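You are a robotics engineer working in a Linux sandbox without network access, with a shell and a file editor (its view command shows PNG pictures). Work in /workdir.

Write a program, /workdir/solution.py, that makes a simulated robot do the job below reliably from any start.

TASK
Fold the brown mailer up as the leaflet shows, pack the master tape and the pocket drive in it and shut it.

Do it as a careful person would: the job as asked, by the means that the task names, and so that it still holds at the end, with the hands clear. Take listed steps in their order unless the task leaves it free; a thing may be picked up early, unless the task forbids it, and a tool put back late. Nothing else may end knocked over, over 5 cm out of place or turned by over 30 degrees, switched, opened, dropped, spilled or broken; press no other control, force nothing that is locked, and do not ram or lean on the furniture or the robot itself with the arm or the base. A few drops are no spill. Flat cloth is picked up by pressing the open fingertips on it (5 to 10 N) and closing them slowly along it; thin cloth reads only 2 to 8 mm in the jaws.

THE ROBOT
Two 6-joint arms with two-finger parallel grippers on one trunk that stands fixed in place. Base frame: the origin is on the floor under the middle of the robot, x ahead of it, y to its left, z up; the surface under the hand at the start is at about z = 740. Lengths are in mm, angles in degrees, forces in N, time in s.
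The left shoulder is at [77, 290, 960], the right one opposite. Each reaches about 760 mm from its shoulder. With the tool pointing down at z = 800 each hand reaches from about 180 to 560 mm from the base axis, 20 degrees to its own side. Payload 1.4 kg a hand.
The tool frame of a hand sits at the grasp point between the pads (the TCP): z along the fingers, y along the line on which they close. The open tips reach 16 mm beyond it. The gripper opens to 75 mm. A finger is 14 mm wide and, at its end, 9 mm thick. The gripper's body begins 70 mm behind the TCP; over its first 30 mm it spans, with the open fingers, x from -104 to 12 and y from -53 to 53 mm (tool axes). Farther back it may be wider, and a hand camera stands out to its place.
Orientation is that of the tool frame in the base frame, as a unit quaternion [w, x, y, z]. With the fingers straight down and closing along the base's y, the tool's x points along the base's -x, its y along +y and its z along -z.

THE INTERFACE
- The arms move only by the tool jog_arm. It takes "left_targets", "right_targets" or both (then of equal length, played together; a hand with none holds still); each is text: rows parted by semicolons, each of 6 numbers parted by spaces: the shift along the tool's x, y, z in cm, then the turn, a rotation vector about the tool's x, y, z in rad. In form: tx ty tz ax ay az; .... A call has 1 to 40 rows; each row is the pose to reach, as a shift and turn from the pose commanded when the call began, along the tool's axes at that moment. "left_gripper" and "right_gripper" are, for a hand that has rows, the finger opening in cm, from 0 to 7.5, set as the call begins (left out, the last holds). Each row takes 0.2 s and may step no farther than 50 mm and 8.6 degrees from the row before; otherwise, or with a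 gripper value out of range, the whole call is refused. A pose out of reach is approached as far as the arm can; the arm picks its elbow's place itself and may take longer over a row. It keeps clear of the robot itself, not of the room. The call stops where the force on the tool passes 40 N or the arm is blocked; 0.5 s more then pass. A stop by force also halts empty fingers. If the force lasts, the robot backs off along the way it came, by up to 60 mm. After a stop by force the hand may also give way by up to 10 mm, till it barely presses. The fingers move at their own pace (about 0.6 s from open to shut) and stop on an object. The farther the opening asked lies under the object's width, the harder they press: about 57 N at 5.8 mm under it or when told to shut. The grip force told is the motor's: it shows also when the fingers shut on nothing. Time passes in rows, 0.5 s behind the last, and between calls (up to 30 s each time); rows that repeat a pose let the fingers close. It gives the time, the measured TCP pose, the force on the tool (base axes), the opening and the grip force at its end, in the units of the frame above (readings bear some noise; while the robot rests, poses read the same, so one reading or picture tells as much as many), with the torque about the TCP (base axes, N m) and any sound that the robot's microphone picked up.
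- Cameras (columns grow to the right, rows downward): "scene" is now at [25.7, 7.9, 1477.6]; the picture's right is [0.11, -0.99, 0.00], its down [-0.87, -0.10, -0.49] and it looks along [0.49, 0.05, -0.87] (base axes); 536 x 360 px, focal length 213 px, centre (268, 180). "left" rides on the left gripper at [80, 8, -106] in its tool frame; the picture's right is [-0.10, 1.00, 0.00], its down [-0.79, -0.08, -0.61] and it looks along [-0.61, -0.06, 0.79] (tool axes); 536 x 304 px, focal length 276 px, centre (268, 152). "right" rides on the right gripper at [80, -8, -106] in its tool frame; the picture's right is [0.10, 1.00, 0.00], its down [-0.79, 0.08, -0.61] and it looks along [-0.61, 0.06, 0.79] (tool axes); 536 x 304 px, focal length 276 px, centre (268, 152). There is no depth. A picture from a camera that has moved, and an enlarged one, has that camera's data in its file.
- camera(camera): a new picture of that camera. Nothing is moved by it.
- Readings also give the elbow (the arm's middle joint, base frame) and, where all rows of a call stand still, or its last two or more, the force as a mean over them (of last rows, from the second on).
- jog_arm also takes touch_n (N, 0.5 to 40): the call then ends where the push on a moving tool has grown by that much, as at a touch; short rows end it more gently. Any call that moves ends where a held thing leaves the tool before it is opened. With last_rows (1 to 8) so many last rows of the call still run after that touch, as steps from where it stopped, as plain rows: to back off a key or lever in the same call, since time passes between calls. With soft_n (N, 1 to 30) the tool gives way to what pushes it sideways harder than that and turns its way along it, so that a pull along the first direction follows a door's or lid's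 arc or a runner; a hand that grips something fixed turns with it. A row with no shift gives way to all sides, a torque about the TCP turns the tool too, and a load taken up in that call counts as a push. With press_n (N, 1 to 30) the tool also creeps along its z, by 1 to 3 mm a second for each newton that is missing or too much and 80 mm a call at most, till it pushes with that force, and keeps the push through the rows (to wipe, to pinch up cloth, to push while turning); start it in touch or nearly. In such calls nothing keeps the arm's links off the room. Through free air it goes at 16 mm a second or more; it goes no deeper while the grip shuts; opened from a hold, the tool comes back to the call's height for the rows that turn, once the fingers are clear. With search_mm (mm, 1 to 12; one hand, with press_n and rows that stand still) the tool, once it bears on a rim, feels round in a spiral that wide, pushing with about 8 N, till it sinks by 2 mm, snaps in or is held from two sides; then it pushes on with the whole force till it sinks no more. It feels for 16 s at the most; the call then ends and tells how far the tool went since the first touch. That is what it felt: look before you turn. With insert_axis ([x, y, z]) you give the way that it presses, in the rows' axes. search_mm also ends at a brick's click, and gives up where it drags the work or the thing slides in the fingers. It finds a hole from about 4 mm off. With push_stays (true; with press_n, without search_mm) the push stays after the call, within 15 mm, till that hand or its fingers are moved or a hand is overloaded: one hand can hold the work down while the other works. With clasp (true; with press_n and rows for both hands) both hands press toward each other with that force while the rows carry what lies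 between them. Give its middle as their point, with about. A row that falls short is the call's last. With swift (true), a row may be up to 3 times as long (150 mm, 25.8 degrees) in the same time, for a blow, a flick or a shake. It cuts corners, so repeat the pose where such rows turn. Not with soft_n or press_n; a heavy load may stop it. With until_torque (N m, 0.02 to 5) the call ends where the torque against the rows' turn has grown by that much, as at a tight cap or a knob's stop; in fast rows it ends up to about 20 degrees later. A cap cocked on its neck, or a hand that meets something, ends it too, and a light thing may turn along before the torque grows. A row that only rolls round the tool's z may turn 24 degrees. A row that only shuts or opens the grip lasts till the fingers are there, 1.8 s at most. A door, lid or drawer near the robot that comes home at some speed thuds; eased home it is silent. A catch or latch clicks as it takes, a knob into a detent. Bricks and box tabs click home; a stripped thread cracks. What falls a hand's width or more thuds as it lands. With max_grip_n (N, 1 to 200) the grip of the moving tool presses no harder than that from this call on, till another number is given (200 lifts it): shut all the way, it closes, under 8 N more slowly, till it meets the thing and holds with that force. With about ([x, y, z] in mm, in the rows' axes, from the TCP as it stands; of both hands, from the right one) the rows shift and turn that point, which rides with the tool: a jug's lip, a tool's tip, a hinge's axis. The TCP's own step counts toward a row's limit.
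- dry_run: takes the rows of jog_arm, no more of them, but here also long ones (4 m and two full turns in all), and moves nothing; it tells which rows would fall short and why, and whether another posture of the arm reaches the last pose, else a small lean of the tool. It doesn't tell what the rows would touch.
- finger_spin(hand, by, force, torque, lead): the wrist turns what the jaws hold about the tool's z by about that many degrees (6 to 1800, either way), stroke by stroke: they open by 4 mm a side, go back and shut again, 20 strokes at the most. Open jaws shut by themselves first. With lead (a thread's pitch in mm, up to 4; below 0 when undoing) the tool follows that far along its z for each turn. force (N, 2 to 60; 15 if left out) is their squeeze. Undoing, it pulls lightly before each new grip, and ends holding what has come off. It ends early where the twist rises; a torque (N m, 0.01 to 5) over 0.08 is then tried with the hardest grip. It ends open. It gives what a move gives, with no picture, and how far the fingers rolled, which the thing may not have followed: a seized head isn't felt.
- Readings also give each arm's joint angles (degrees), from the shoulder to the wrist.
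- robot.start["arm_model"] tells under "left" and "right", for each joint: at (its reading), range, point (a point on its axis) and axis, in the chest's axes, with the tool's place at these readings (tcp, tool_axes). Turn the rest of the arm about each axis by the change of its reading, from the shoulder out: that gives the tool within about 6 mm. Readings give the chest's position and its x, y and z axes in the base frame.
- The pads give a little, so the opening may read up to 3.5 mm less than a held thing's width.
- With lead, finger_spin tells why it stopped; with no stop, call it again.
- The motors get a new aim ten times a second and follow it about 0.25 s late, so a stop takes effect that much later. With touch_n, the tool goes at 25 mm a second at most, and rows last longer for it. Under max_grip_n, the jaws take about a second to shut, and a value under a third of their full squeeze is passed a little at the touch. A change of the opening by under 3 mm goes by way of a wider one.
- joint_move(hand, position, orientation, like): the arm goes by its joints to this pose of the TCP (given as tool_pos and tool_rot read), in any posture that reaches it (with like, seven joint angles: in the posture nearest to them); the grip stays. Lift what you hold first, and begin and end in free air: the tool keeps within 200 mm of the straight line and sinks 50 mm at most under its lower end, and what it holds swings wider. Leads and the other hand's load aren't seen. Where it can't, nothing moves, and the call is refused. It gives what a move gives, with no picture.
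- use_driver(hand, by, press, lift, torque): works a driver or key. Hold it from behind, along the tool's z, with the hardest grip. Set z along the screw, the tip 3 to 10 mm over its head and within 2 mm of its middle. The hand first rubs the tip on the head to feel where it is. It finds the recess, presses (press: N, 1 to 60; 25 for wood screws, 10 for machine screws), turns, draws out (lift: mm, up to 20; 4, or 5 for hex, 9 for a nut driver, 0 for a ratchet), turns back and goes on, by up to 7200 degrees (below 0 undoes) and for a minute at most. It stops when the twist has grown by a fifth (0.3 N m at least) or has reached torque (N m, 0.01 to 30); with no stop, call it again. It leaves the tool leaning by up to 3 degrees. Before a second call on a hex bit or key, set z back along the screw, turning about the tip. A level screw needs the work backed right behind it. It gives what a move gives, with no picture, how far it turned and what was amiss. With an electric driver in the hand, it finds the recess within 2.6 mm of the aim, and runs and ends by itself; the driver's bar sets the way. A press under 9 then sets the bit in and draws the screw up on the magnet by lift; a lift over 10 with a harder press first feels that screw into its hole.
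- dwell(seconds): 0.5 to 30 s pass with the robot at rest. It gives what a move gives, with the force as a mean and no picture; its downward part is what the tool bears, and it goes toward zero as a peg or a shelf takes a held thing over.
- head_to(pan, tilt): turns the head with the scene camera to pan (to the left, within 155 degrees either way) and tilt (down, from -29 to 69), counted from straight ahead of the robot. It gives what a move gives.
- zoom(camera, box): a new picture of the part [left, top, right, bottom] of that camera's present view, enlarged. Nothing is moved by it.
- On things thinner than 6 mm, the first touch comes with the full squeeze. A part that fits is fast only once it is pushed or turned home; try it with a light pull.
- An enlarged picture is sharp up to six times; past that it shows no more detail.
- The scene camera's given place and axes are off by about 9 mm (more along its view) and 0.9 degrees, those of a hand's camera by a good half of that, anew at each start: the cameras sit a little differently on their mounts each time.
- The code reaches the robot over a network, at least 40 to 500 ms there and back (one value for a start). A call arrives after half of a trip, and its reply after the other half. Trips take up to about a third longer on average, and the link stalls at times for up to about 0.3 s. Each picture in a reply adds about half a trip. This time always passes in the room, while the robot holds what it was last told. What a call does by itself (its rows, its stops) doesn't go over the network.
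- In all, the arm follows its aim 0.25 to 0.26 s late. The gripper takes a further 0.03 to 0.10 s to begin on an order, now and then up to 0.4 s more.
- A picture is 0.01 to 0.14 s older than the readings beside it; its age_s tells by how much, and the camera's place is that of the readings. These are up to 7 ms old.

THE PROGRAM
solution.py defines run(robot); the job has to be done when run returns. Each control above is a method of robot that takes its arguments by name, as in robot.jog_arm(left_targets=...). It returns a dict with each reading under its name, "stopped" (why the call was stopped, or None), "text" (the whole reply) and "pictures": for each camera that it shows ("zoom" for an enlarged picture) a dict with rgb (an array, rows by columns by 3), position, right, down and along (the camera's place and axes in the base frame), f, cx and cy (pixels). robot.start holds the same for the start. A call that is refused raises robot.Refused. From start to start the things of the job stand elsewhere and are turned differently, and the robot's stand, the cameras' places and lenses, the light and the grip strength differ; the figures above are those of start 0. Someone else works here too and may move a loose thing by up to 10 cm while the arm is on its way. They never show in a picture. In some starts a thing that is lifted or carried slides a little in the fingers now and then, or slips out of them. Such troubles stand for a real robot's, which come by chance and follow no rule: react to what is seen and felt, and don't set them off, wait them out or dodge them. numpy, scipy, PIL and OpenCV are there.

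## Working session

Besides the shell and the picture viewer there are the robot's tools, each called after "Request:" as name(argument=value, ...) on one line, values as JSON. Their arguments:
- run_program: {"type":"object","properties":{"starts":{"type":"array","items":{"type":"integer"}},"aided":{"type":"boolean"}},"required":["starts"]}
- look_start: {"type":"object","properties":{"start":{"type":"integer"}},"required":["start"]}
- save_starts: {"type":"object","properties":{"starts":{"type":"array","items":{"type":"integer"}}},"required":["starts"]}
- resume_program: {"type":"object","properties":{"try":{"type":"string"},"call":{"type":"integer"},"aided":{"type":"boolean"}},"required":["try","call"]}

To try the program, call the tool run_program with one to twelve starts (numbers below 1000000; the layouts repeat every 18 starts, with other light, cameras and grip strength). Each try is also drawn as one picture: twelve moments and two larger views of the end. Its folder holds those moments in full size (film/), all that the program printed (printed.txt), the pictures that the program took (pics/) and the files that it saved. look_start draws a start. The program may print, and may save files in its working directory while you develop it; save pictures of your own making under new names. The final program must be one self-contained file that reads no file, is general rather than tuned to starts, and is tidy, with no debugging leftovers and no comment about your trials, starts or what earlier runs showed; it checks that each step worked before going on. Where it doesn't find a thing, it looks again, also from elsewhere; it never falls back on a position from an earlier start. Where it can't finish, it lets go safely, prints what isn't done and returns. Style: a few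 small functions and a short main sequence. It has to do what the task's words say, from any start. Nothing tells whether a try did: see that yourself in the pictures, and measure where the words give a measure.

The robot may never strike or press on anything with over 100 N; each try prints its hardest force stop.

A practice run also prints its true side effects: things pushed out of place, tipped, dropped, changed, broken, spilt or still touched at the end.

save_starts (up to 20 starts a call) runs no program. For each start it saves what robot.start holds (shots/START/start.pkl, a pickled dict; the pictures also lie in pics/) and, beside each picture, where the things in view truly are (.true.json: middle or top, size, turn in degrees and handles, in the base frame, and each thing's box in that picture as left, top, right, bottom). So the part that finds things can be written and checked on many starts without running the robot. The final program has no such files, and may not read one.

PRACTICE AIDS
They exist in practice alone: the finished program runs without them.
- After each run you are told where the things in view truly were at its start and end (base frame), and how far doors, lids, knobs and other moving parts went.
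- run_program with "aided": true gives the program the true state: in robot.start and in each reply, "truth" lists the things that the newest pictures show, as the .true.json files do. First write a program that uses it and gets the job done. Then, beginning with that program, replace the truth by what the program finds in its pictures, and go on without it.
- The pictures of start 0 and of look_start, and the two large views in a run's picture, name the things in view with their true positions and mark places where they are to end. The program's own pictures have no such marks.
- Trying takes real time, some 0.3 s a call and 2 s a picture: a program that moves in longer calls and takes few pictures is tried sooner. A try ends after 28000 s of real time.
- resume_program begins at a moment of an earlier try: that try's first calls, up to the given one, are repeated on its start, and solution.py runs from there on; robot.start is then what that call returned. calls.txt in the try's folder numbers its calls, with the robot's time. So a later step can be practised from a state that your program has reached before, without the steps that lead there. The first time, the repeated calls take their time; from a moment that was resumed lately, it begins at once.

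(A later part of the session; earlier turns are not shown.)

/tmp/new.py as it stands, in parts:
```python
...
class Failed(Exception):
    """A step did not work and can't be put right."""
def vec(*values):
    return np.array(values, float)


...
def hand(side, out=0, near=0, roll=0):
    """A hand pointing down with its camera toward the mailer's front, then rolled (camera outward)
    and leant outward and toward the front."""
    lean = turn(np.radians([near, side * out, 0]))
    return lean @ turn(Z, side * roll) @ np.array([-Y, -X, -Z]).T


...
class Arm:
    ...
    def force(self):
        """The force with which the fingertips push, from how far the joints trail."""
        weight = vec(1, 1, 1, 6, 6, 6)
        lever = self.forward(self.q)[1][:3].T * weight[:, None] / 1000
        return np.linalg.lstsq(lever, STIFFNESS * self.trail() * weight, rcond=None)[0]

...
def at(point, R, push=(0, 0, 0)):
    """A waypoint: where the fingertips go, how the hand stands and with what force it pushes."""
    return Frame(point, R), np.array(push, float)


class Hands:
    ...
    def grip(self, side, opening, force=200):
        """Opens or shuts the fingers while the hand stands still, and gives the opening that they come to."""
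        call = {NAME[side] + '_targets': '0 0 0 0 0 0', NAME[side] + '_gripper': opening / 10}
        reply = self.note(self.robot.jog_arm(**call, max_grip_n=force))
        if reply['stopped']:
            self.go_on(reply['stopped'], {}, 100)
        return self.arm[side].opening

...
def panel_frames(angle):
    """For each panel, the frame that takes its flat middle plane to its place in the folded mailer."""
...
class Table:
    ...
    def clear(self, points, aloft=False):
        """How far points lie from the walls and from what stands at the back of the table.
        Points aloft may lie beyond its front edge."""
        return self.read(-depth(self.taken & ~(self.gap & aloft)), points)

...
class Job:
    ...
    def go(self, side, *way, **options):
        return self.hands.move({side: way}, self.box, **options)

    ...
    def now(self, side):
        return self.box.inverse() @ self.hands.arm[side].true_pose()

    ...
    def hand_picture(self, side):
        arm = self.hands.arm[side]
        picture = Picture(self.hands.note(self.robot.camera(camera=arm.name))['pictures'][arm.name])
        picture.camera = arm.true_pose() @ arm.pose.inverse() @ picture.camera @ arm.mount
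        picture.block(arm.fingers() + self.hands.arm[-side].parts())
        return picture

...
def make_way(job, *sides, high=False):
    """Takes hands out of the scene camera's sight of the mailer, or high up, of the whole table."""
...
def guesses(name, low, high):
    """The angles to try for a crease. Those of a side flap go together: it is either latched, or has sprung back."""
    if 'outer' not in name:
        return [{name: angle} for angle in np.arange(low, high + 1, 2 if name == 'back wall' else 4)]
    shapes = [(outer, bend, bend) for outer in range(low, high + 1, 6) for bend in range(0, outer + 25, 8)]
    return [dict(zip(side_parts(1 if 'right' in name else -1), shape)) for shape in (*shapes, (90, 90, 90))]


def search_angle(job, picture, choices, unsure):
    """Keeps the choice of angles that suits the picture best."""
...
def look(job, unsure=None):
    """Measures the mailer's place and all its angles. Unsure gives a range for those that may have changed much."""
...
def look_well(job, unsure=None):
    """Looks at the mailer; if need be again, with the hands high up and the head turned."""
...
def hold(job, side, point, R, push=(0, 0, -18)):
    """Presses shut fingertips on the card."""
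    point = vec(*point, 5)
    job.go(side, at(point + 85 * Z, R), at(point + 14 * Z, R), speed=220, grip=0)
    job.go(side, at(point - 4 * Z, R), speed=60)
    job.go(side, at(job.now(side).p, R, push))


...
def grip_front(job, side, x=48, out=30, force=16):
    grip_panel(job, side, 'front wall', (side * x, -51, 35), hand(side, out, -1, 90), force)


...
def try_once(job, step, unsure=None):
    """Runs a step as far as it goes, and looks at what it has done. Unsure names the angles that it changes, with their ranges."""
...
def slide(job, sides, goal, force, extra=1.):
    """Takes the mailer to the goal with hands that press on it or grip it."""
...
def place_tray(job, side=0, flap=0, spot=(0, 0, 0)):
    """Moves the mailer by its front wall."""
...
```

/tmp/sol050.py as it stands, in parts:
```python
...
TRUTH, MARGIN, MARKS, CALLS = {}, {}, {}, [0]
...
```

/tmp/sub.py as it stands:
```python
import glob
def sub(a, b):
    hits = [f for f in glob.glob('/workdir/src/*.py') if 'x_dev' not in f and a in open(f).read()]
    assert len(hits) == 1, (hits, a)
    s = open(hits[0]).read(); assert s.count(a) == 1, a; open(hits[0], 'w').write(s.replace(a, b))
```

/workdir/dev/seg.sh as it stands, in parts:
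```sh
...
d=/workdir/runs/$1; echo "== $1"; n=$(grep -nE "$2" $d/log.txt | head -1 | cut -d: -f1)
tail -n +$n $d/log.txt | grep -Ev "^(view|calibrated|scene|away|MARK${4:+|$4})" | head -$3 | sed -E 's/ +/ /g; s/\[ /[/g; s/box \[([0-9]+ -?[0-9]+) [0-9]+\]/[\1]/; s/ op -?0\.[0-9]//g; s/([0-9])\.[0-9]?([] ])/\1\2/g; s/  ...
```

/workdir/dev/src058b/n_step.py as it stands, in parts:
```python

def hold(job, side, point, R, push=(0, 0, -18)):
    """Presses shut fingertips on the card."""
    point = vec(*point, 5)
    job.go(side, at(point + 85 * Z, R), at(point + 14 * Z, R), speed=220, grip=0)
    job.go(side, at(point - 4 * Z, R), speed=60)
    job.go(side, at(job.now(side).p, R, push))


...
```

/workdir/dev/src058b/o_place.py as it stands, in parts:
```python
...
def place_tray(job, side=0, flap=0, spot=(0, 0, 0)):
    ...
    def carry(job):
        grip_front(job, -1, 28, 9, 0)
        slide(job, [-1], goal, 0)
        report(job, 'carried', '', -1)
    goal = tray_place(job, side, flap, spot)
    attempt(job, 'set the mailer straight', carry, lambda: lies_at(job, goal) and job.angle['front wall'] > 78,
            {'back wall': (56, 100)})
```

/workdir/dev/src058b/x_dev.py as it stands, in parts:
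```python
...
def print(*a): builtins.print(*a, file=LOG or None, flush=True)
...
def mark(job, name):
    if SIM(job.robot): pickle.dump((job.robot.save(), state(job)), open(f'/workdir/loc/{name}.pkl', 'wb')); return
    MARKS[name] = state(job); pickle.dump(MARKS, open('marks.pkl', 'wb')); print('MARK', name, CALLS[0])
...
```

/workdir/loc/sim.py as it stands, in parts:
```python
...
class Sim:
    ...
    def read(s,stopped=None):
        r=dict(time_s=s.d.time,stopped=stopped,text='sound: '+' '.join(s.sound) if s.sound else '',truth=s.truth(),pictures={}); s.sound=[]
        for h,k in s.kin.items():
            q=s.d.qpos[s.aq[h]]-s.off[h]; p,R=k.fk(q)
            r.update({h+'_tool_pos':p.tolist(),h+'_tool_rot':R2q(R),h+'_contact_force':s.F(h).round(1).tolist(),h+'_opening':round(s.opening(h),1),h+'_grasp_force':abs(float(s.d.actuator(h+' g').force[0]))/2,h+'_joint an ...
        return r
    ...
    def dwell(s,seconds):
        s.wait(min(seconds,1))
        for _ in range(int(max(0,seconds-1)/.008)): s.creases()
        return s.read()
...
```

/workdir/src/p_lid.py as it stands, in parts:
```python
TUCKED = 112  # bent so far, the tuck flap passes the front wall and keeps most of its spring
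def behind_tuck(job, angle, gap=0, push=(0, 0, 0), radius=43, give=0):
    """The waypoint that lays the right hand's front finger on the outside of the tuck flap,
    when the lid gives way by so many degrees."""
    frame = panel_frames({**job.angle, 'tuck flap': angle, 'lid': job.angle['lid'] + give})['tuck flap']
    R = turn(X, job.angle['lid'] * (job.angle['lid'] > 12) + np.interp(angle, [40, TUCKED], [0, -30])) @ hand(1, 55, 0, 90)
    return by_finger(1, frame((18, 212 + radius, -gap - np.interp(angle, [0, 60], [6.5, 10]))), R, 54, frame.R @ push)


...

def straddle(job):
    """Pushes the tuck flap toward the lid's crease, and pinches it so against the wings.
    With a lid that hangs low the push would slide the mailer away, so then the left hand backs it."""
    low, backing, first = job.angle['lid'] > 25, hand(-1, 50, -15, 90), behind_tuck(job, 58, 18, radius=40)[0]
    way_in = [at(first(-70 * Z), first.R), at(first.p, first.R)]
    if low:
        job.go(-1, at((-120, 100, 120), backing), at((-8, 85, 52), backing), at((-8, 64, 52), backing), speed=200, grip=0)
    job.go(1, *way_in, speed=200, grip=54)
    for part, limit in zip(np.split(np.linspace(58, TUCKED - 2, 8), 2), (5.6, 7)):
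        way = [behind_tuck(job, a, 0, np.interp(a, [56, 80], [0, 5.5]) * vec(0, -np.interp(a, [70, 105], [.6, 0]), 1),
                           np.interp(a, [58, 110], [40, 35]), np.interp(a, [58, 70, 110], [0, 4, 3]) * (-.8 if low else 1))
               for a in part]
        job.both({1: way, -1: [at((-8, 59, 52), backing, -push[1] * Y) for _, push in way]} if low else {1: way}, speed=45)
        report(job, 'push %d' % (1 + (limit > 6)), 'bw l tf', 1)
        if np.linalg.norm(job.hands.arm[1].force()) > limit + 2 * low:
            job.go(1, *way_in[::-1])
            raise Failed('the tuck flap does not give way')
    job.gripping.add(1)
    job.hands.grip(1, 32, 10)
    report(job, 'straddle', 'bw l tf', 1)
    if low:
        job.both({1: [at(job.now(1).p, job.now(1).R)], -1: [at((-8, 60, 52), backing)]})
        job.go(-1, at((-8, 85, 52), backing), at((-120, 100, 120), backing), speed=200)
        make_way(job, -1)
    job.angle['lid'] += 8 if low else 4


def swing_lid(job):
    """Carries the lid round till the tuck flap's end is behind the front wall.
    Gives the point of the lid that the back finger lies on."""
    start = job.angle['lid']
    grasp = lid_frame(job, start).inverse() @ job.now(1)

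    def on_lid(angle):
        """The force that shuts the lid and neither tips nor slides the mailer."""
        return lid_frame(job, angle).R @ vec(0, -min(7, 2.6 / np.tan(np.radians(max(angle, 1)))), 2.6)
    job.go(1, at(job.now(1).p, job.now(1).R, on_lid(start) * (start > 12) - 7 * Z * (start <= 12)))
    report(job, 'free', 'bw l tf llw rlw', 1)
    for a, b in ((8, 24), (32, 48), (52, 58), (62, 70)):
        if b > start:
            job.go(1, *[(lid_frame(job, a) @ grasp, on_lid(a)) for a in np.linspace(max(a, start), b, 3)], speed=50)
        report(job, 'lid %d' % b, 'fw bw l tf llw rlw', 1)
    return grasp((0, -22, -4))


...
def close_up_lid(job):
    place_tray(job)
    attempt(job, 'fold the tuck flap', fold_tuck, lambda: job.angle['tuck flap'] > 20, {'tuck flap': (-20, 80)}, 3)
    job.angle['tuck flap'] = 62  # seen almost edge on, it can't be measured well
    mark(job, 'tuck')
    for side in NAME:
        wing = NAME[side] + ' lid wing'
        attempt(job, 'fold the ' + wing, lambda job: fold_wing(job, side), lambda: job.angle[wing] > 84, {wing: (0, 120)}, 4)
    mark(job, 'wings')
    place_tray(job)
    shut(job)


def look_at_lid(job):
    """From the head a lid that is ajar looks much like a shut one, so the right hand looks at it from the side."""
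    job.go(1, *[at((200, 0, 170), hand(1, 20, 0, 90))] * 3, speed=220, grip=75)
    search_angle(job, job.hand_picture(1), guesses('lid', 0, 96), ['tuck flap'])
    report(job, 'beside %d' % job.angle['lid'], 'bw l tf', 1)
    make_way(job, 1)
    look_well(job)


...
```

```bash
cd /workdir; cat > /tmp/e4.py <<'EOF'
exec(open('/tmp/sub.py').read())
s=open('src/p_lid.py').read()
i,j=s.index('def straddle(job):'),s.index('def swing_lid(job):')
s=s[:i]+'''def straddle(job):
    """Pushes the tuck flap toward the lid's crease, and pinches it so against the wings."""
    first = behind_tuck(job, 58, 18, radius=40)[0]
    way_in = [at(first(-70 * Z), first.R), at(first.p, first.R)]
    job.go(1, *way_in, speed=200, grip=54)
    for part, limit in zip(np.split(np.linspace(58, TUCKED - 2, 8), 2), (5.6, 7)):
        way = [behind_tuck(job, a, 0, np.interp(a, [56, 80], [0, 5.5]) * vec(0, -np.interp(a, [70, 105], [.6, 0]), 1),
                           np.interp(a, [58, 110], [40, 35]), np.interp(a, [58, 70, 110], [0, 4, 3])) for a in part]
        job.go(1, *way, speed=45)
        report(job, 'push %d' % (1 + (limit > 6)), 'bw l tf', 1)
        if np.linalg.norm(job.hands.arm[1].force()) > limit:
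            job.go(1, *way_in[::-1])
            raise Failed('the tuck flap does not give way')
    job.gripping.add(1)
    job.hands.grip(1, 32, 10)
    report(job, 'straddle', 'bw l tf', 1)
    job.angle['lid'] += 4


'''+s[j:]
i=s.index('def look_at_lid(job):')
s=s[:i]+'''def reopen(job):
    """Pushes a lid that has sprung back half way upright again, by the tuck flap's edge."""
    R, start = hand(1, 55, 0, 90), job.angle['lid']

    def on_edge(angle, gap=0, force=0):
        frame = panel_frames({**job.angle, 'lid': angle, 'back wall': np.interp(angle, [10, start], [84, 91])})['tuck flap']
        edge = frame((-40, 267, 0)) - (gap + 11) * Y
        return at(edge + 14 * R @ Z, R, force * np.cross(edge - (0, 50, 62), X) / 130)
    hold(job, -1, (-78, -40), hand(-1, 62, 0, 90), (0, 0, -14), 66)
    report(job, 'ledge', 'bw l tf llw rlw', -1)
    first = on_edge(start, 16)[0]
    job.go(1, at(first(-80 * Z), R), at(first.p, R), speed=200, grip=0)
    for part in np.split(np.linspace(start, -22, 12), 4):
        job.go(1, *[on_edge(a, force=np.interp(start - a, [0, 30], [.5, 2.5])) for a in part], speed=60)
        report(job, 'open %d' % part[-1], 'bw l tf llw rlw', 1, -1)
    job.hands.dwell(6)
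    job.go(1, on_edge(0), on_edge(20, 15), at(on_edge(20, 15)[0](-80 * Z), R))
    job.angle['back wall'] = 84
    report(job, 'opened', 'bw l tf llw rlw', 1, -1)


def look_at_lid(job):
    """From the head a lid that is ajar looks much like a shut one, so the right hand looks at it from the side."""
    job.go(1, *[at((200, 0, 170), hand(1, 20, 0, 90))] * 3, speed=220, grip=75)
    picture = job.hand_picture(1)
    search_angle(job, picture, [{'back wall': wall, 'lid': lid} for wall in (83, 91) for lid in range(16, 97, 4)], ['tuck flap'])
    search_angle(job, picture, guesses('tuck flap', 40, 100), [])
    report(job, 'beside %d %d' % (job.angle['lid'], job.angle['tuck flap']), 'bw l tf', 1)
    make_way(job, 1)
    look_well(job)


def shut(job):
    """Does what the lid's angle calls for, till it is seen to be shut. It only stays low if the tuck flap is in."""
    for _ in range(8):
        step = press_home if job.angle['lid'] > 58 else reopen if job.angle['lid'] > 18 else tuck_in
        try_once(job, step, {'lid': (0, 96)})
        if job.angle['lid'] > 24:
            look_at_lid(job)
        if step is press_home and job.angle['back wall'] + job.angle['lid'] > 178 and job.angle['front wall'] > 84:
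            return
    raise Failed('the lid does not stay shut')
'''
open('src/p_lid.py','w').write(s)
sub('''    mark(job, 'wings')
    place_tray(job)
''','''    mark(job, 'wings')
''')
sub('''    straddle(job)
    spot, opening''','''    place_tray(job)
    straddle(job)
    spot, opening''')
sub('''def hold(job, side, point, R, push=(0, 0, -18)):
    """Presses shut fingertips on the card."""
    point = vec(*point, 5)''','''def hold(job, side, point, R, push, height=5):
    """Presses shut fingertips on the card."""
    point = vec(*point, height)''')
sub('''        grip_front(job, -1, 28, 9, 0)
        slide(job, [-1], goal, 0)
''','''        grip_front(job, -1, 28, 9, 0)
        grasp = job.now(-1)
        slide(job, [-1], goal, 0)
        report(job, 'slid', '', -1)
        job.go(-1, at(grasp.p + (grasp.p - job.now(-1).p) * (1, 1, 0), grasp.R))  # friction in the joints leaves the hand short
''')
EOF
python3 /tmp/e4.py; grep -n 'hold(job' src/*.py | cut -c1-150; cat > loc/a32.py <<'EOF'
_report, ABORT = report, ['open']
def report(job, tag, *a):
    _report(job, tag, *a)
    if tag in ABORT: ABORT.clear(); raise Failed('test')
def main(job):
    job.angle.update({n: TRUTH[n]['now'] for n in job.angle if n in TRUTH})
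    look(job)
    try_once(job, tuck_in)
    mark(job, 'sprung')
EOF
. /tmp/l.sh; M=wings lf loc/a32.py | tail -2;  M=sprung lf loc/a5.py | cut -c1-200; grep -n 'def preset' -A14 loc/sim.py
```

```text
src/n_step.py:3:def hold(job, side, point, R, push, height=5):
src/o_things.py:96:        hold(job, -1, spot[:2], R, -12 * Z)
src/p_fold.py:69:        hold(job, -1, (0, 22), hand(-1, near=-33, roll=90), (0, -4, -18))
src/p_fold.py:72:        hold(job, -1, (-10, 62), hand(-1, near=-33, roll=90), (0, -3, -15))
src/p_fold.py:80:        hold(job, 1, (-20, 5), hand(1, out=30, roll=60), (0, 3, -18))
src/p_fold.py:90:        hold(job, 1, (141, 0), hand(1, out=33, near=21), (0, 0, -18))
src/p_lid.py:159:    hold(job, -1, (-78, -40), hand(-1, 62, 0, 90), (0, 0, -14), 66)
FAILED test [386 21 742] -87/0 R [ 20 -30 84] F [ 1 -1 -3] op 48 L [-251 -65 187] F [-0 -0 1] op 52.0
DONE
ledge [380 -16 742] -87/0 bw=88 l=32 tf=72 llw=95 rlw=90 L [-76 -35 70] F [ -0 -0 -14] op -0 NEAR L.f|lfe L.f|low L.f|lwt
open 22 [380 -16 742] -87/0 bw=84 l=28 tf=72 llw=95 rlw=90 R [-55 -42 152 ] F [ 0 -0 0] op -0 L [-76 -35 70] F [ -0 -0 -14] op -0 NEAR L.f|lfe L.f|low L.f|lwt R.f|tf
open 7 [380 -16 742] -87/0 bw=84 l=6 tf=72 llw=95 rlw=90 R [-55 -2 179] F [-0 1 -0] op -0 L [-76 -35 70] F [ -0 -0 -14] op -0 NEAR L.f|lfe L.f|low L.f|lwt R.f|tf
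open -7 [380 -16 742] -87/0 bw=84 l=-9 tf=71 llw=95 rlw=90 R [-55 30 190 ] F [ 0 1 -0] op -0 L [-76 -35 70] F [ -0 -0 -14] op -0 NEAR L.f|lfe L.f|low L.f|lwt R.f|tf
open -22 [380 -16 742] -87/0 bw=84 l=-23 tf=69 llw=95 rlw=90 R [-55 63 192 ] F [ 0 1 -1 ] op -0 L [-76 -35 70] F [ -0 -0 -14] op -0 NEAR L.f|lfe L.f|low L.f|lwt R.f|tf
opened [380 -16 742] -87/0 bw=84 l=14 tf=71 llw=95 rlw=90 R [ 12 -57 190] F [ 2 -0 2] op -0 L [-76 -35 70] F [ -0 -0 -14] op -0 NEAR L.f|lfe L.f|low L.f|lwt R.f|tf
slid [394 9 747] -90/7 L [-14 -42 54] F [-0 0 -0] op 2 HITS left body|tuck flap 3 NEAR L.body|tf:-2 L.f|fw L.f|lfe L.f|low L.f|lwt L.f|tf
carried [396 15 747] -90/7 L [-20 -40 54] F [-0 0 -0] op 2 HITS left body|tuck flap 3 NEAR L.body|tf:-1 L.f|fw
slid [402 13 747] -90/6 L [-18 -35 52] F [-0 -0 0] op 2 HITS left body|tuck flap 3 NEAR L.body|tf:-2 L.f|fw L.f|tf
carried [399 16 747] -90/6 L [-21 -38 53 ] F [-0 -0 0] op 2 HITS left body|tuck flap 3 NEAR L.body|tf:-1 L.f|fw
slid [403 14 747] -90/6 L [-18 -34 52] F [-0 -0 0] op 2 HITS left body|tuck flap 3 NEAR L.body|tf:-2 L.f|fw L.f|tf
carried [400 17 747] -90/6 L [-20 -38 52] F [-0 -0 0] op 2 HITS left body|tuck flap 3 NEAR L.body|tf:-2 L.f|fw
slid [405 14 747] -90/6 L [-17 -32 52] F [-0 -0 0] op 2 HITS left body|tuck flap 3 NEAR L.body|tf:-2 L.f|fw L.f|tf
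carried [400 16 747] -89/6 L [-18 -37 52] F [-0 -0 0] op 2 HITS left body|tuck flap 2 NEAR L.body|tf:-2 L.f|fw
slid [404 14 747] -90/6 L [-18 -33 52] F [-0 -0 0] op 2 HITS left body|tuck flap 3 NEAR L.body|tf:-2 L.f|fw L.f|tf
carried [400 17 747] -90/6 L [-21 -37 52] F [-0 -0 0] op 2 HITS left body|tuck flap 3 NEAR L.body|tf:-2 L.f|fw
Setback: could not set the mailer straight
FAILED could not set the mailer straight [400 17 742] -90/0 R [285 -89 190] F [ 0 -0 0 ] op -0 L [-252 -89 186 ] F [-0 0 3 ] op 45 HITS left body|tuck flap 2 NEAR L.body|tf:-2 L.f|fw L.f|tf
slid [405 13 747] -90/6 L [-16 -33 52] F [-0 -0 0] op 2 HITS left body|tuck flap 4 NEAR L.body|tf:-2 L.f|fw L.f|tf
carried [400 15 747] -90/6 L [-17 -38 52] F [-0 -0 0] op 2 HITS left body|tuck flap 3 NEAR L.body|tf:-2 L.f|fw
slid [403 13 747] -90/6 L [-17 -34 52] F [-0 -0 0] op 2 HITS left body|tuck flap 3 NEAR L.body|tf:-2 L.f|fw L.f|tf
carried [399 16 747] -90/6 L [-20 -38 52] F [-0 -0 0] op 2 HITS left body|tuck flap 3 NEAR L.body|tf:-1 L.f|fw
slid [403 13 747] -90/6 L [-18 -34 52] F [-0 -0 0] op 2 HITS left body|tuck flap 3 NEAR L.body|tf:-2 L.f|fw L.f|tf
carried [400 16 747] -90/6 L [-20 -38 52] F [-0 -0 0] op 2 HITS left body|tuck flap 3 NEAR L.body|tf:-1 L.f|fw
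slid [390 20 747] -90/6 L [-28 -46 39 ] F [ 0 -0 0] op 2 HITS left body|tuck flap 4 NEAR L.body|tf:-2 L.f|fw L.f|tf
carried [388 21 748] -90/7 L [-29 -48 39] F [ 0 -0 0] op 2 NEAR L.body|tf:3 L.f|fw
slid [378 14 743] -92/1 L [-17 -57 40] F [-0 0 -0] op 2 HITS left body|tuck flap 2 NEAR L.body|tf:-2 L.f|fw L.f|tf L.motor|tf:1
carried [384 17 743] -91/1 L [-20 -52 40] F [-0 0 -0] op 2 NEAR L.body|tf:-2 L.f|fw L.motor|tf:2
Setback: could not set the mailer straight
FAILED could not set the mailer straight [374 -9 742] -96/0 R [264 -38 190] F [ 0 -0 -0] op -0 L [-271 -90 186 ] F [-0 0 3 ] op 45 HITS left body|tuck flap 2 NEAR L.body|tf:-2 L.f|fw L.f|tf L.motor|tf
slid [386 21 748] -90/6 L [-29 -51 36] F [ 0 -0 0] op 2 HITS left body|tuck flap 3 NEAR L.body|tf:-1 L.f|fw L.f|tf
carried [385 21 748] -90/7 L [-29 -51 36] F [ 0 -0 0] op 2 NEAR L.body|tf:6 L.f|fw
slid [389 15 748] -91/7 L [-20 -47 47] F [-0 0 -0] op 2 HITS left body|tuck flap 4 NEAR L.body|tf:-2 L.f|fw L.f|tf L.motor|tf:0
carried [392 17 748] -91/7 L [-22 -43 48 ] F [-0 0 -0] op 2 HITS left body|tuck flap 3 NEAR L.body|tf:-1 L.f|fw
push 1 [392 18 747] -91/6 bw=84 l=30 tf=90 R [ 20 31 152] F [ 0 1 -2] op 54 HITS left body|tuck flap 3 NEAR L.body|tf:-1 L.f|fw L.f|tf R.f|tf
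push 2 [395 18 757] -91/18 bw=84 l=46 tf=100 R [ 20 39 133] F [-0 1 -3] op 54 NEAR R.f|tf
straddle [396 18 759] -91/20 bw=84 l=44 tf=115 R [ 20 44 135] F [-0 0 -3] op 32 NEAR R.f|l R.f|tf
free [396 18 759] -91/20 bw=84 l=45 tf=114 llw=91 rlw=88 R [ 20 43 135 ] F [-0 -1 -7] op 32 NEAR R.f|l R.f|tf
lid 24 [395 18 758] -91/19 fw=84 bw=84 l=57 tf=106 llw=91 rlw=88 R [ 20 26 128] F [ 0 0 -5] op 32 NEAR R.f|l R.f|tf
lid 48 [403 18 742] -91/0 fw=84 bw=84 l=60 tf=105 llw=91 rlw=88 R [ 21 -7 108] F [-0 2 -3] op 32 NEAR R.f|l R.f|tf
lid 58 [409 17 742] -90/0 fw=84 bw=89 l=65 tf=100 llw=91 rlw=88 R [ 22 -14 96 ] F [ 0 1 -2] op 32 NEAR R.f|l R.f|tf
lid 70 [413 17 742] -90/0 fw=84 bw=90 l=70 tf=99 llw=91 rlw=88 R [ 23 -17 86] F [-1 2 -3] op 32 NEAR R.f|l R.f|tf
firm [413 17 742] -90/0 fw=84 bw=90 l=70 tf=99 llw=91 rlw=88 R [ 23 -17 85] F [ 0 -0 -4] op 32 NEAR R.f|l R.f|tf
open [412 16 742] -90/0 fw=84 bw=90 l=73 tf=98 llw=91 rlw=88 R [ 24 -27 82] F [ 3 -3 0] op 48 NEAR R.f|fw R.f|l
home [404 9 742] -89/0 fw=84 bw=91 l=92 tf=88 llw=91 rlw=88 R [ 32 -39 70] F [ 1 -1 -3] op 48 NEAR R.f|l
tucked [404 9 742] -89/0 fw=84 bw=91 l=92 tf=88 llw=91 rlw=88 R [ 33 -40 135] F [ 1 -0 1] op 48 NEAR R.f|l
beside 91 88 [404 9 742] -89/0 bw=91 l=91 tf=88 R [202 -3 170] F [ 0 0 -0] op 75.0
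upright [404 9 742] -89/0 fw=91 bw=89 l=93 tf=86 llw=91 rlw=88 R [ -9 -19 65] F [ -1 0 -13] op -0 L [-17 -60 50] F [ 3 5 -4] op -0 NEAR L.f|fw L.f|tf R.f|l
shut [404 9 742] -89/0 fw=89 bw=89 l=93 tf=86 llw=91 rlw=88 R [ -8 -20 130] F [ 1 -0 2 ] op -0 NEAR L.f|fw L.f|tf R.f|l
beside 93 86 [404 9 742] -89/0 bw=89 l=93 tf=87 R [202 -3 170] F [ 0 0 -0] op 75.0
DONE
191:    def preset(s,**mx):
192-        """name=(max angle reached[, present angle]); names by initials"""
193-        for i,n in enumerate(s.H):
194-            v=mx.get(''.join(w[0] for w in n.split()))
195-            if v is None: continue
196-            v=np.ravel(v); s.mx[i]=np.radians(v[0]); s.cr[i]=.05*s.mx[i]; u=max(0,.73*v[0]-16.8); s.rest[i]=np.radians(max(0,u-.16*(v[0]-u))); s.d.qpos[s.hq[i]]=np.radians(v[1] if len(v)>1 else u)
197-        s.wait(.2); s.start=s.read(); s.start['arm_model']=MODEL
198-    def render(s,az,el,at=(0,0,50),span=380,W=400,Hh=300):
199-        """az 0: seen from the box's front"""
200-        o,B=s.box(); yaw=np.arctan2(B[1,0],B[0,0]); B=rot((0,0,1),yaw); a,e=np.radians([az,el])
201-        f=B@[-np.sin(a)*np.cos(e),np.cos(a)*np.cos(e),-np.sin(e)]; r=B@[np.cos(a),np.sin(a),0]; dn=np.cross(f,r); c=o+B@at; k=W/span
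202-        im=np.full((Hh,W,3),(200,215,205),np.uint8); zb=np.full((Hh,W),1e9,'f'); ids=np.zeros((Hh,W),np.int32); n=0; light=np.array([-.3,.45,.85])
203-        for name,V in s.meshes.items():
204-            if name not in s.faces:
205-                h=ConvexHull(V); F={}
```

```bash
cd /workdir; sed -i 's/np.linspace(start, -22, 12), 4)/np.linspace(start, -40, 12), 4)/; s/np.interp(start - a, \[0, 30\], \[.5, 2.5\])/np.interp(start - a, [0, 80], [.5, 3])/' src/p_lid.py; . /tmp/l.sh; M=sprung lf loc/a5.py | cut -c1-200 | head -24; sed -n '/def crease/,/def /p' loc/sim.py | head -30; grep -n 'rest\[' loc/sim.py | head; grep -n 's.rest' loc/sim.py | cut -c1-260
```

```text
ledge [380 -16 742] -87/0 bw=88 l=32 tf=72 llw=95 rlw=90 L [-76 -35 70] F [ -0 -0 -14] op -0 NEAR L.f|lfe L.f|low L.f|lwt
open 19 [380 -16 742] -87/0 bw=84 l=24 tf=72 llw=95 rlw=90 R [-55 -36 156] F [ 0 -0 0] op -0 L [-76 -35 70] F [ -0 -0 -14] op -0 NEAR L.f|lfe L.f|low L.f|lwt R.f|tf
open 0 [380 -16 742] -87/0 bw=84 l=0 tf=72 llw=95 rlw=90 R [-55 9 183] F [-0 1 -0] op -0 L [-76 -35 70] F [ -0 -0 -14] op -0 NEAR L.f|lfe L.f|low L.f|lwt R.f|tf
open -20 [380 -16 742] -87/0 bw=84 l=-20 tf=70 llw=95 rlw=90 R [-55 56 191] F [ 0 1 -1 ] op -0 L [-76 -35 70] F [ -0 -0 -14] op -0 NEAR L.f|lfe L.f|low L.f|lwt R.f|tf
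open -40 [380 -16 742] -87/0 bw=84 l=-37 tf=60 llw=95 rlw=90 R [-54 103 178] F [ 0 0 -1 ] op -0 L [-76 -35 70] F [ -0 -0 -14] op -0 NEAR L.f|lfe L.f|low L.f|lwt R.f|tf
opened [380 -16 742] -87/0 bw=84 l=-1 tf=74 llw=95 rlw=90 R [ 12 -57 190] F [ 2 -0 2] op -0 L [-76 -35 70] F [ -0 -0 -14] op -0 NEAR L.f|lfe L.f|low L.f|lwt R.f|tf
slid [383 17 742] -91/0 L [-19 -53 38] F [-0 0 0] op 2 NEAR L.f|fw L.f|lfe L.f|low L.f|lwt
carried [385 22 742] -91/0 L [-25 -52 39 ] F [-0 0 0] op 2 NEAR L.f|fw
push 1 [385 22 742] -91/0 bw=84 l=9 tf=98 R [ 20 49 154] F [-0 0 -3] op 54 NEAR L.body|tf:6 L.f|fw R.f|tf
push 2 [385 22 745] -91/4 bw=84 l=20 tf=113 R [ 20 45 135] F [-1 1 -4] op 54 NEAR R.f|tf
straddle [385 22 747] -91/6 bw=84 l=18 tf=130 R [ 20 48 136] F [-1 1 -4] op 32 NEAR R.f|l R.f|tf
free [385 22 747] -91/6 bw=84 l=18 tf=130 llw=94 rlw=90 R [ 20 48 136] F [ 0 -0 -7] op 32 NEAR R.f|l R.f|tf
lid 24 [385 22 742] -91/0 fw=90 bw=84 l=27 tf=129 llw=94 rlw=90 R [ 20 21 130] F [-0 0 -6] op 32 NEAR R.f|l R.f|tf
lid 48 [385 22 742] -91/0 fw=90 bw=89 l=46 tf=129 llw=94 rlw=90 R [ 20 -7 110] F [-1 2 -5] op 32 NEAR R.f|l R.f|tf
lid 58 [385 22 742] -91/0 fw=89 bw=89 l=56 tf=129 llw=94 rlw=90 R [ 20 -14 99] F [-2 2 -5] op 32 NEAR R.f|l R.f|tf
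lid 70 [387 23 742] -91/0 fw=89 bw=91 l=66 tf=129 llw=94 rlw=90 R [ 19 -21 84] F [-2 3 -4] op 32 NEAR R.f|l R.f|tf
firm [387 23 742] -91/0 fw=89 bw=91 l=67 tf=129 llw=94 rlw=90 R [ 19 -21 84] F [ 0 -0 -4] op 32 NEAR R.f|l R.f|tf
open [388 22 742] -90/0 fw=84 bw=90 l=70 tf=102 llw=94 rlw=90 R [ 21 -25 78] F [ 2 -1 -2] op 48 NEAR R.f|fw R.f|l R.f|tf
home [385 17 742] -90/0 fw=84 bw=91 l=92 tf=88 llw=94 rlw=90 R [ 25 -33 70] F [ 1 -1 -6] op 48 NEAR R.f|fw R.f|l R.f|tf
tucked [384 17 742] -90/0 fw=84 bw=91 l=90 tf=90 llw=94 rlw=90 R [ 26 -34 136] F [ 1 -0 1] op 48 NEAR R.f|l
beside 89 89 [384 17 742] -90/0 bw=91 l=89 tf=90 R [202 -3 170] F [ 0 0 -0] op 75.0
upright [384 17 742] -90/0 fw=91 bw=89 l=93 tf=86 llw=94 rlw=90 R [-10 -18 65] F [ -1 0 -13] op -0 L [-17 -60 50] F [ 3 5 -5] op -0 NEAR L.f|fw L.f|tf R.f|l
shut [384 17 742] -90/0 fw=88 bw=89 l=92 tf=87 llw=94 rlw=90 R [ -9 -20 130] F [ 1 -0 2] op -0 NEAR L.f|fw L.f|tf R.f|l
beside 92 87 [384 17 742] -90/0 bw=89 l=92 tf=88 R [202 -3 170] F [ 0 0 -0] op 75.0
    def creases(s):
        a=s.d.qpos[s.hq]; s.mx=np.maximum(s.mx,np.abs(a))
        s.cr=getattr(s,'cr',0*a); s.cr+=(.05*s.mx-s.cr)*.002*(np.abs(a)>s.mx-.14)*(s.mx>.5)
        w=np.radians(np.minimum(np.maximum(np.degrees(s.mx),16),16.8+.32*np.degrees(s.mx)))-s.cr
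        Mp=np.interp(np.degrees(s.mx),[0,30,90,140],[.25,.25,.21,.235])-.056; k=np.minimum(1.5,Mp/np.maximum(np.minimum(s.mx,w),1e-3)); w=w+.028/k
        s.rest=np.clip(s.rest,a-w,a+w)
        s.m.jnt_stiffness[s.hj]=k*s.L; s.m.qpos_spring[s.hq]=s.rest
    def tabs(s):
196:            v=np.ravel(v); s.mx[i]=np.radians(v[0]); s.cr[i]=.05*s.mx[i]; u=max(0,.73*v[0]-16.8); s.rest[i]=np.radians(max(0,u-.16*(v[0]-u))); s.d.qpos[s.hq[i]]=np.radians(v[1] if len(v)>1 else u)
70:        s.L=np.array([PAN[n][3] for n in s.H])/160.*kscale; s.mx=np.zeros(len(s.H)); s.rest=np.zeros(len(s.H)); s.latched={'left':False,'right':False}
85:        s.rest=np.clip(s.rest,a-w,a+w)
86:        s.m.jnt_stiffness[s.hj]=k*s.L; s.m.qpos_spring[s.hq]=s.rest
187:        return copy.deepcopy((s.d.qpos,s.d.qvel,s.d.ctrl,s.d.time,s.mx,s.rest,s.aim,s.cmd,s.grip,s.g,s.gmax,s.latched,s.cr))
190:        qp,qv,ct,s.d.time,s.mx,s.rest,s.aim,s.cmd,s.grip,s.g,s.gmax,s.latched,*cr=copy.deepcopy(st); s.cr=cr[0] if cr else 0*s.mx; s.d.qpos[:]=qp;s.d.qvel[:]=qv;s.d.ctrl[:]=ct; s.wait(.02); s.start=s.read(); s.start['arm_model']=MODEL
196:            v=np.ravel(v); s.mx[i]=np.radians(v[0]); s.cr[i]=.05*s.mx[i]; u=max(0,.73*v[0]-16.8); s.rest[i]=np.radians(max(0,u-.16*(v[0]-u))); s.d.qpos[s.hq[i]]=np.radians(v[1] if len(v)>1 else u)
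```

```bash
cd /workdir; for s in 1009 1027; do echo == $s; sed -n '/^MARK placed/,/^MARK back/p' runs/059_start$s/log.txt | grep -v 'TEXT' | sed -E 's/ +/ /g; s/ t=[0-9]+//; s/([0-9])\.[0-9]?([] ])/\1\2/g; s/box \[[^]]*\] -?[0-9]+ err/err/' | cut -c1-150; done; grep -h '^carried' runs/05[5-9]_start*/log.txt | sed -E 's/.* L \[ *([-0-9.]+) +([-0-9.]+).*/\1 \2/' | python3 -c "
import sys,numpy as np; a=np.loadtxt(sys.stdin); print(len(a),a.mean(0),a.std(0))"; for d in runs/05[7-9]_start*; do grep -c '^carried' $d/log.txt 2>/dev/null; done | tr '\n' ' '
```

```text
== 1009
MARK placed 74
touch #80 box [324 25 741] -39/0 fw=0 R [ 27 -124 -3 ] F [-0 8 -3] op 0 L [-0 21 5] F [ -0 -3 -17] op 0.0
lift #81 box [325 26 741] -39/0 fw=42 R [ 29 -108 38] F [0 8 0] op 0 L [-0 22 5 ] F [ -0 -3 -17] op 0.0
look #85 fit 0.97 err [-4 0] -1 tilt 0 fw=20(17?) bw=-4(0)
over #91 box [325 26 741] -38/0 fw=146 l=0 llw=0 R [ 27 -14 28] F [ -0 6 -10] op 0 L [-7 63 5] F [ -0 -2 -14] op 0.0
rest #92 box [325 26 741] -38/0 fw=86 l=0 llw=0 R [ 24 -87 79] F [ 0 -0 1] op 0 L [-7 62 5 ] F [ -0 -2 -14] op 0.0
look #95 fit 0.97 err [-3 0] -1 tilt 0 fw=85(86?) bw=-5(-0) lbe=-4(0)
look #99 fit 0.98 err [-3 0 ] -0 tilt 0 fw=85(86) lbe=-6(0)
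touch #102 box [325 26 741] -38/0 bw=0 L [-88 201 -1] F [ 1 -6 -3] op 0 R [-18 5 4] F [ -0 3 -17] op 0.0
lift #103 box [325 26 741] -38/0 bw=4 L [-82 118 112] F [ 0 -0 0] op 0 R [-18 5 4] F [ -0 3 -17] op 0.0
look #106 fit 0.98 err [-3 0] -0 tilt 0 fw=85(86) lbe=-7(0)
touch #109 box [325 26 741] -38/0 bw=3 L [-86 201 -1] F [ 1 -6 -3] op 0 R [-18 5 4] F [ -0 3 -17] op 0.0
lift #110 box [325 26 741] -38/0 bw=7 L [-83 133 115] F [ 0 -3 -1] op 0 R [-18 5 4] F [ -0 3 -17] op 0.0
look #113 fit 0.92 err [-3 0] -1 tilt 0 fw=85(86) bw=5(10) lbe=-8(0) low=-5(0)
touch #116 box [325 26 741] -38/0 bw=5 L [-87 202 -1] F [ 1 -6 -3] op 0 R [-17 4 4] F [ -0 3 -17] op 0.0
lift #117 box [325 26 741] -38/0 bw=43 L [-86 143 115] F [ 1 -5 -0] op 0 R [-17 4 4] F [ -0 3 -17] op 0.0
look #120 fit 0.92 err [-2 0] -1 tilt 0 fw=85(86) bw=6(12) lbe=-10(0) low=-5(0)
over #127 box [330 28 741] -40/0 bw=13? l=14 llw=28 L [-109 -67 77] F [ 2 2 -4] op 0 R [143 1 3] F [ 0 0 -17] op 0.0
rest #128 box [330 28 742] -40/0 bw=53 l=2 llw=20 L [-93 129 154] F [-1 -0 1] op 0 R [143 1 3] F [ 0 0 -17] op 0.0
look #132 fit 0.94 err [-4 1] -0 tilt 0 fw=85(86?) bw=58(54) lfe=-7(-9?) lbe=-6(0) llw=20(20)
over #138 box [329 26 742] -41/0 bw=54? l=8 llw=35 L [-96 -50 74] F [ 0 -0 -1] op 0 R [143 -0 3 ] F [ 0 0 -17] op 0.0
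rest #139 box [329 26 742] -41/0 bw=78 l=4 llw=28 L [-92 127 154] F [-0 -0 1] op 0 R [143 -0 3 ] F [ 0 0 -17] op 0.0
look #143 fit 0.96 err [-4 0] -0 tilt 0 fw=86(86?) bw=80(78) lfe=-7(-9?) llw=28(28)
MARK back 143
== 1027
MARK placed 65
touch #71 box [330 9 741] -38/0 fw=-0 R [ 30 -121 -3] F [-0 7 -3] op 0 L [ 1 21 5] F [ -0 -3 -17] op 0.1
lift #72 box [331 9 741] -37/0 fw=44 R [ 31 -103 39] F [-0 8 -0] op 0 L [ 2 22 4] F [ -0 -3 -17] op 0.1
look #76 fit 0.96 err [-5 -1] -0 tilt 0 fw=18(18?)
over #82 box [331 9 741] -37/0 fw=145 l=0 llw=0 R [ 28 -14 27] F [-0 6 -9] op 0 L [-8 61 4] F [ -0 -2 -14] op 0.1
rest #83 box [331 9 741] -37/0 fw=85 l=0 llw=0 R [ 24 -87 79] F [ 0 -0 1 ] op 0 L [-8 61 4] F [ -0 -2 -14] op 0.1
look #86 fit 0.98 err [-5 -1] -0 tilt 0 fw=84(85)
look #90 fit 0.97 err [-4 -1] -0 tilt 0 fw=84(85)
touch #93 box [331 9 741] -37/0 bw=0 L [-89 205 -2] F [ 1 -7 -3] op 0 R [-17 4 3] F [ -0 4 -17] op 0.1
lift #94 box [331 9 741] -37/0 bw=4 L [-82 121 112] F [ 0 -0 0] op 0 R [-17 4 3] F [ -0 4 -17] op 0.1
look #97 fit 0.96 err [-4 -1] -0 tilt 0 fw=84(85)
touch #100 box [331 9 741] -37/0 bw=4 L [-89 204 -1] F [ 1 -7 -3] op 0 R [-17 4 3] F [ -0 3 -17] op 0.1
lift #101 box [331 9 741] -37/0 bw=42 L [-89 145 114] F [ 1 -4 -0] op 0 R [-17 4 3] F [ -0 3 -17] op 0.1
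look #104 fit 0.90 err [-4 -1] -0 tilt 0 fw=84(85) bw=9(11)
over #111 box [329 7 741] -36/0 bw=12? l=9 llw=38 L [-109 -68 77] F [ 2 2 -3] op 0 R [143 1 3 ] F [ 0 0 -17] op 0.1
rest #112 box [330 8 742] -37/0 bw=75 l=1 llw=25 L [-90 127 155] F [-0 -0 1] op 0 R [143 1 3 ] F [ 0 0 -17] op 0.1
look #116 fit 0.96 err [-4 -1] -0 tilt 0 fw=84(85?) bw=76(74) llw=24(25)
MARK back 116
158 [-26.28734177 -49.90886076] [2.23557922 2.88905354]
2 2 10 1 2 3 3 2 1 4 2 4 3 2 14 2 3 5 3 1 2 1 9 2 
```

```bash
cd /workdir; ls; ls src dev | head -120; cat dev/m18.py; cat dev/mk.sh; wc -l src/*
```

```text
dev
loc
pics
runs
shots
solution.py
src
start0
dev:
build.sh
e1.py
e10.py
e2.py
e3.py
e4.py
e5.py
e6.py
e7.py
e8.py
e9.py
ev.py
final.py
final058.py
kin.py
log.sh
m1.py
m10.py
m11.py
m12.py
m13.py
m14.py
m15.py
m16.py
m17.py
m18.py
m2.py
m3.py
m4.py
m5.py
m6.py
m7.py
m8.py
m9.py
mk.sh
model.py
mot.py
names.py
pk.py
room.py
seg.sh
sheet.py
src047
src053
src054
src055
src056
src057
src058
src058b
src058pre
src_v1
t1.py
t10.py
t2.py
t3.py
t4.py
t5.py
t6.py
t7.py
t8.py
t9.py
tb.py
top.py
true_poses.json
v.py
v1.py
v10.py
v11.py
v2.py
v3.py
v4.py
v5.py
v6.py
v7.py
v8.py
v9.py
vh.py
w1.py
w2.py

src:
a_core.py
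b_model.py
c_see.py
d_table.py
m_job.py
n_step.py
o_place.py
o_things.py
p_fold.py
p_lid.py
x_dev.py
z_main.py
_report, ABORT = report, []
def report(job, tag, *a):
    _report(job, tag, *a)
    if tag in ABORT: ABORT.clear(); raise Failed('test')
_search = search_angle
def search_angle(job, picture, choices, unsure):
    _search(job, picture, choices, unsure)
    if unsure == ['tuck flap']: keep(job, picture, 'side')
_shut = shut
def shut(job):
    look_at_lid(job)
    _shut(job)
def main(job):
    if int(job.robot.start['left_tool_pos'][0] * 10) % 3 == 0: ABORT.append('open')
    clear_space(job)
    place_blank(job)
    mark(job, 'placed')
    fold_walls(job)
    pack(job)
    mark(job, 'packed')
    close_up_lid(job)
    job.hands.dwell(10); look(job); report(job, 'end', 'fw bw l tf llw rlw'); shot(job, rad=110)
#!/bin/bash
# usage: dev/mk.sh main.py [RUN MARK]  (development build with truth helpers; STATE = the mark of that run)
cd /workdir; (cat src/a_core.py src/b_model.py src/c_see.py src/d_table.py dev/model.py src/m_job.py src/x_dev.py src/n_step.py src/o_*.py src/p_*.py
if [ -n "$2" ]; then python3 -c "
import pickle,glob,sys
f=sorted(glob.glob('runs/$2*/marks.pkl'))[-1]; s=pickle.load(open(f,'rb'))['$3']; print('STATE =',repr(s)); print('resume',f,s[1]['calls'][1],file=sys.stderr)"; else echo "STATE = None"; fi
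cat "$1") > solution.py
python3 dev/names.py
  278 src/a_core.py
  100 src/b_model.py
  160 src/c_see.py
  118 src/d_table.py
  280 src/m_job.py
   74 src/n_step.py
   97 src/o_place.py
  211 src/o_things.py
  284 src/p_fold.py
  192 src/p_lid.py
  115 src/x_dev.py
   24 src/z_main.py
 1933 total
```

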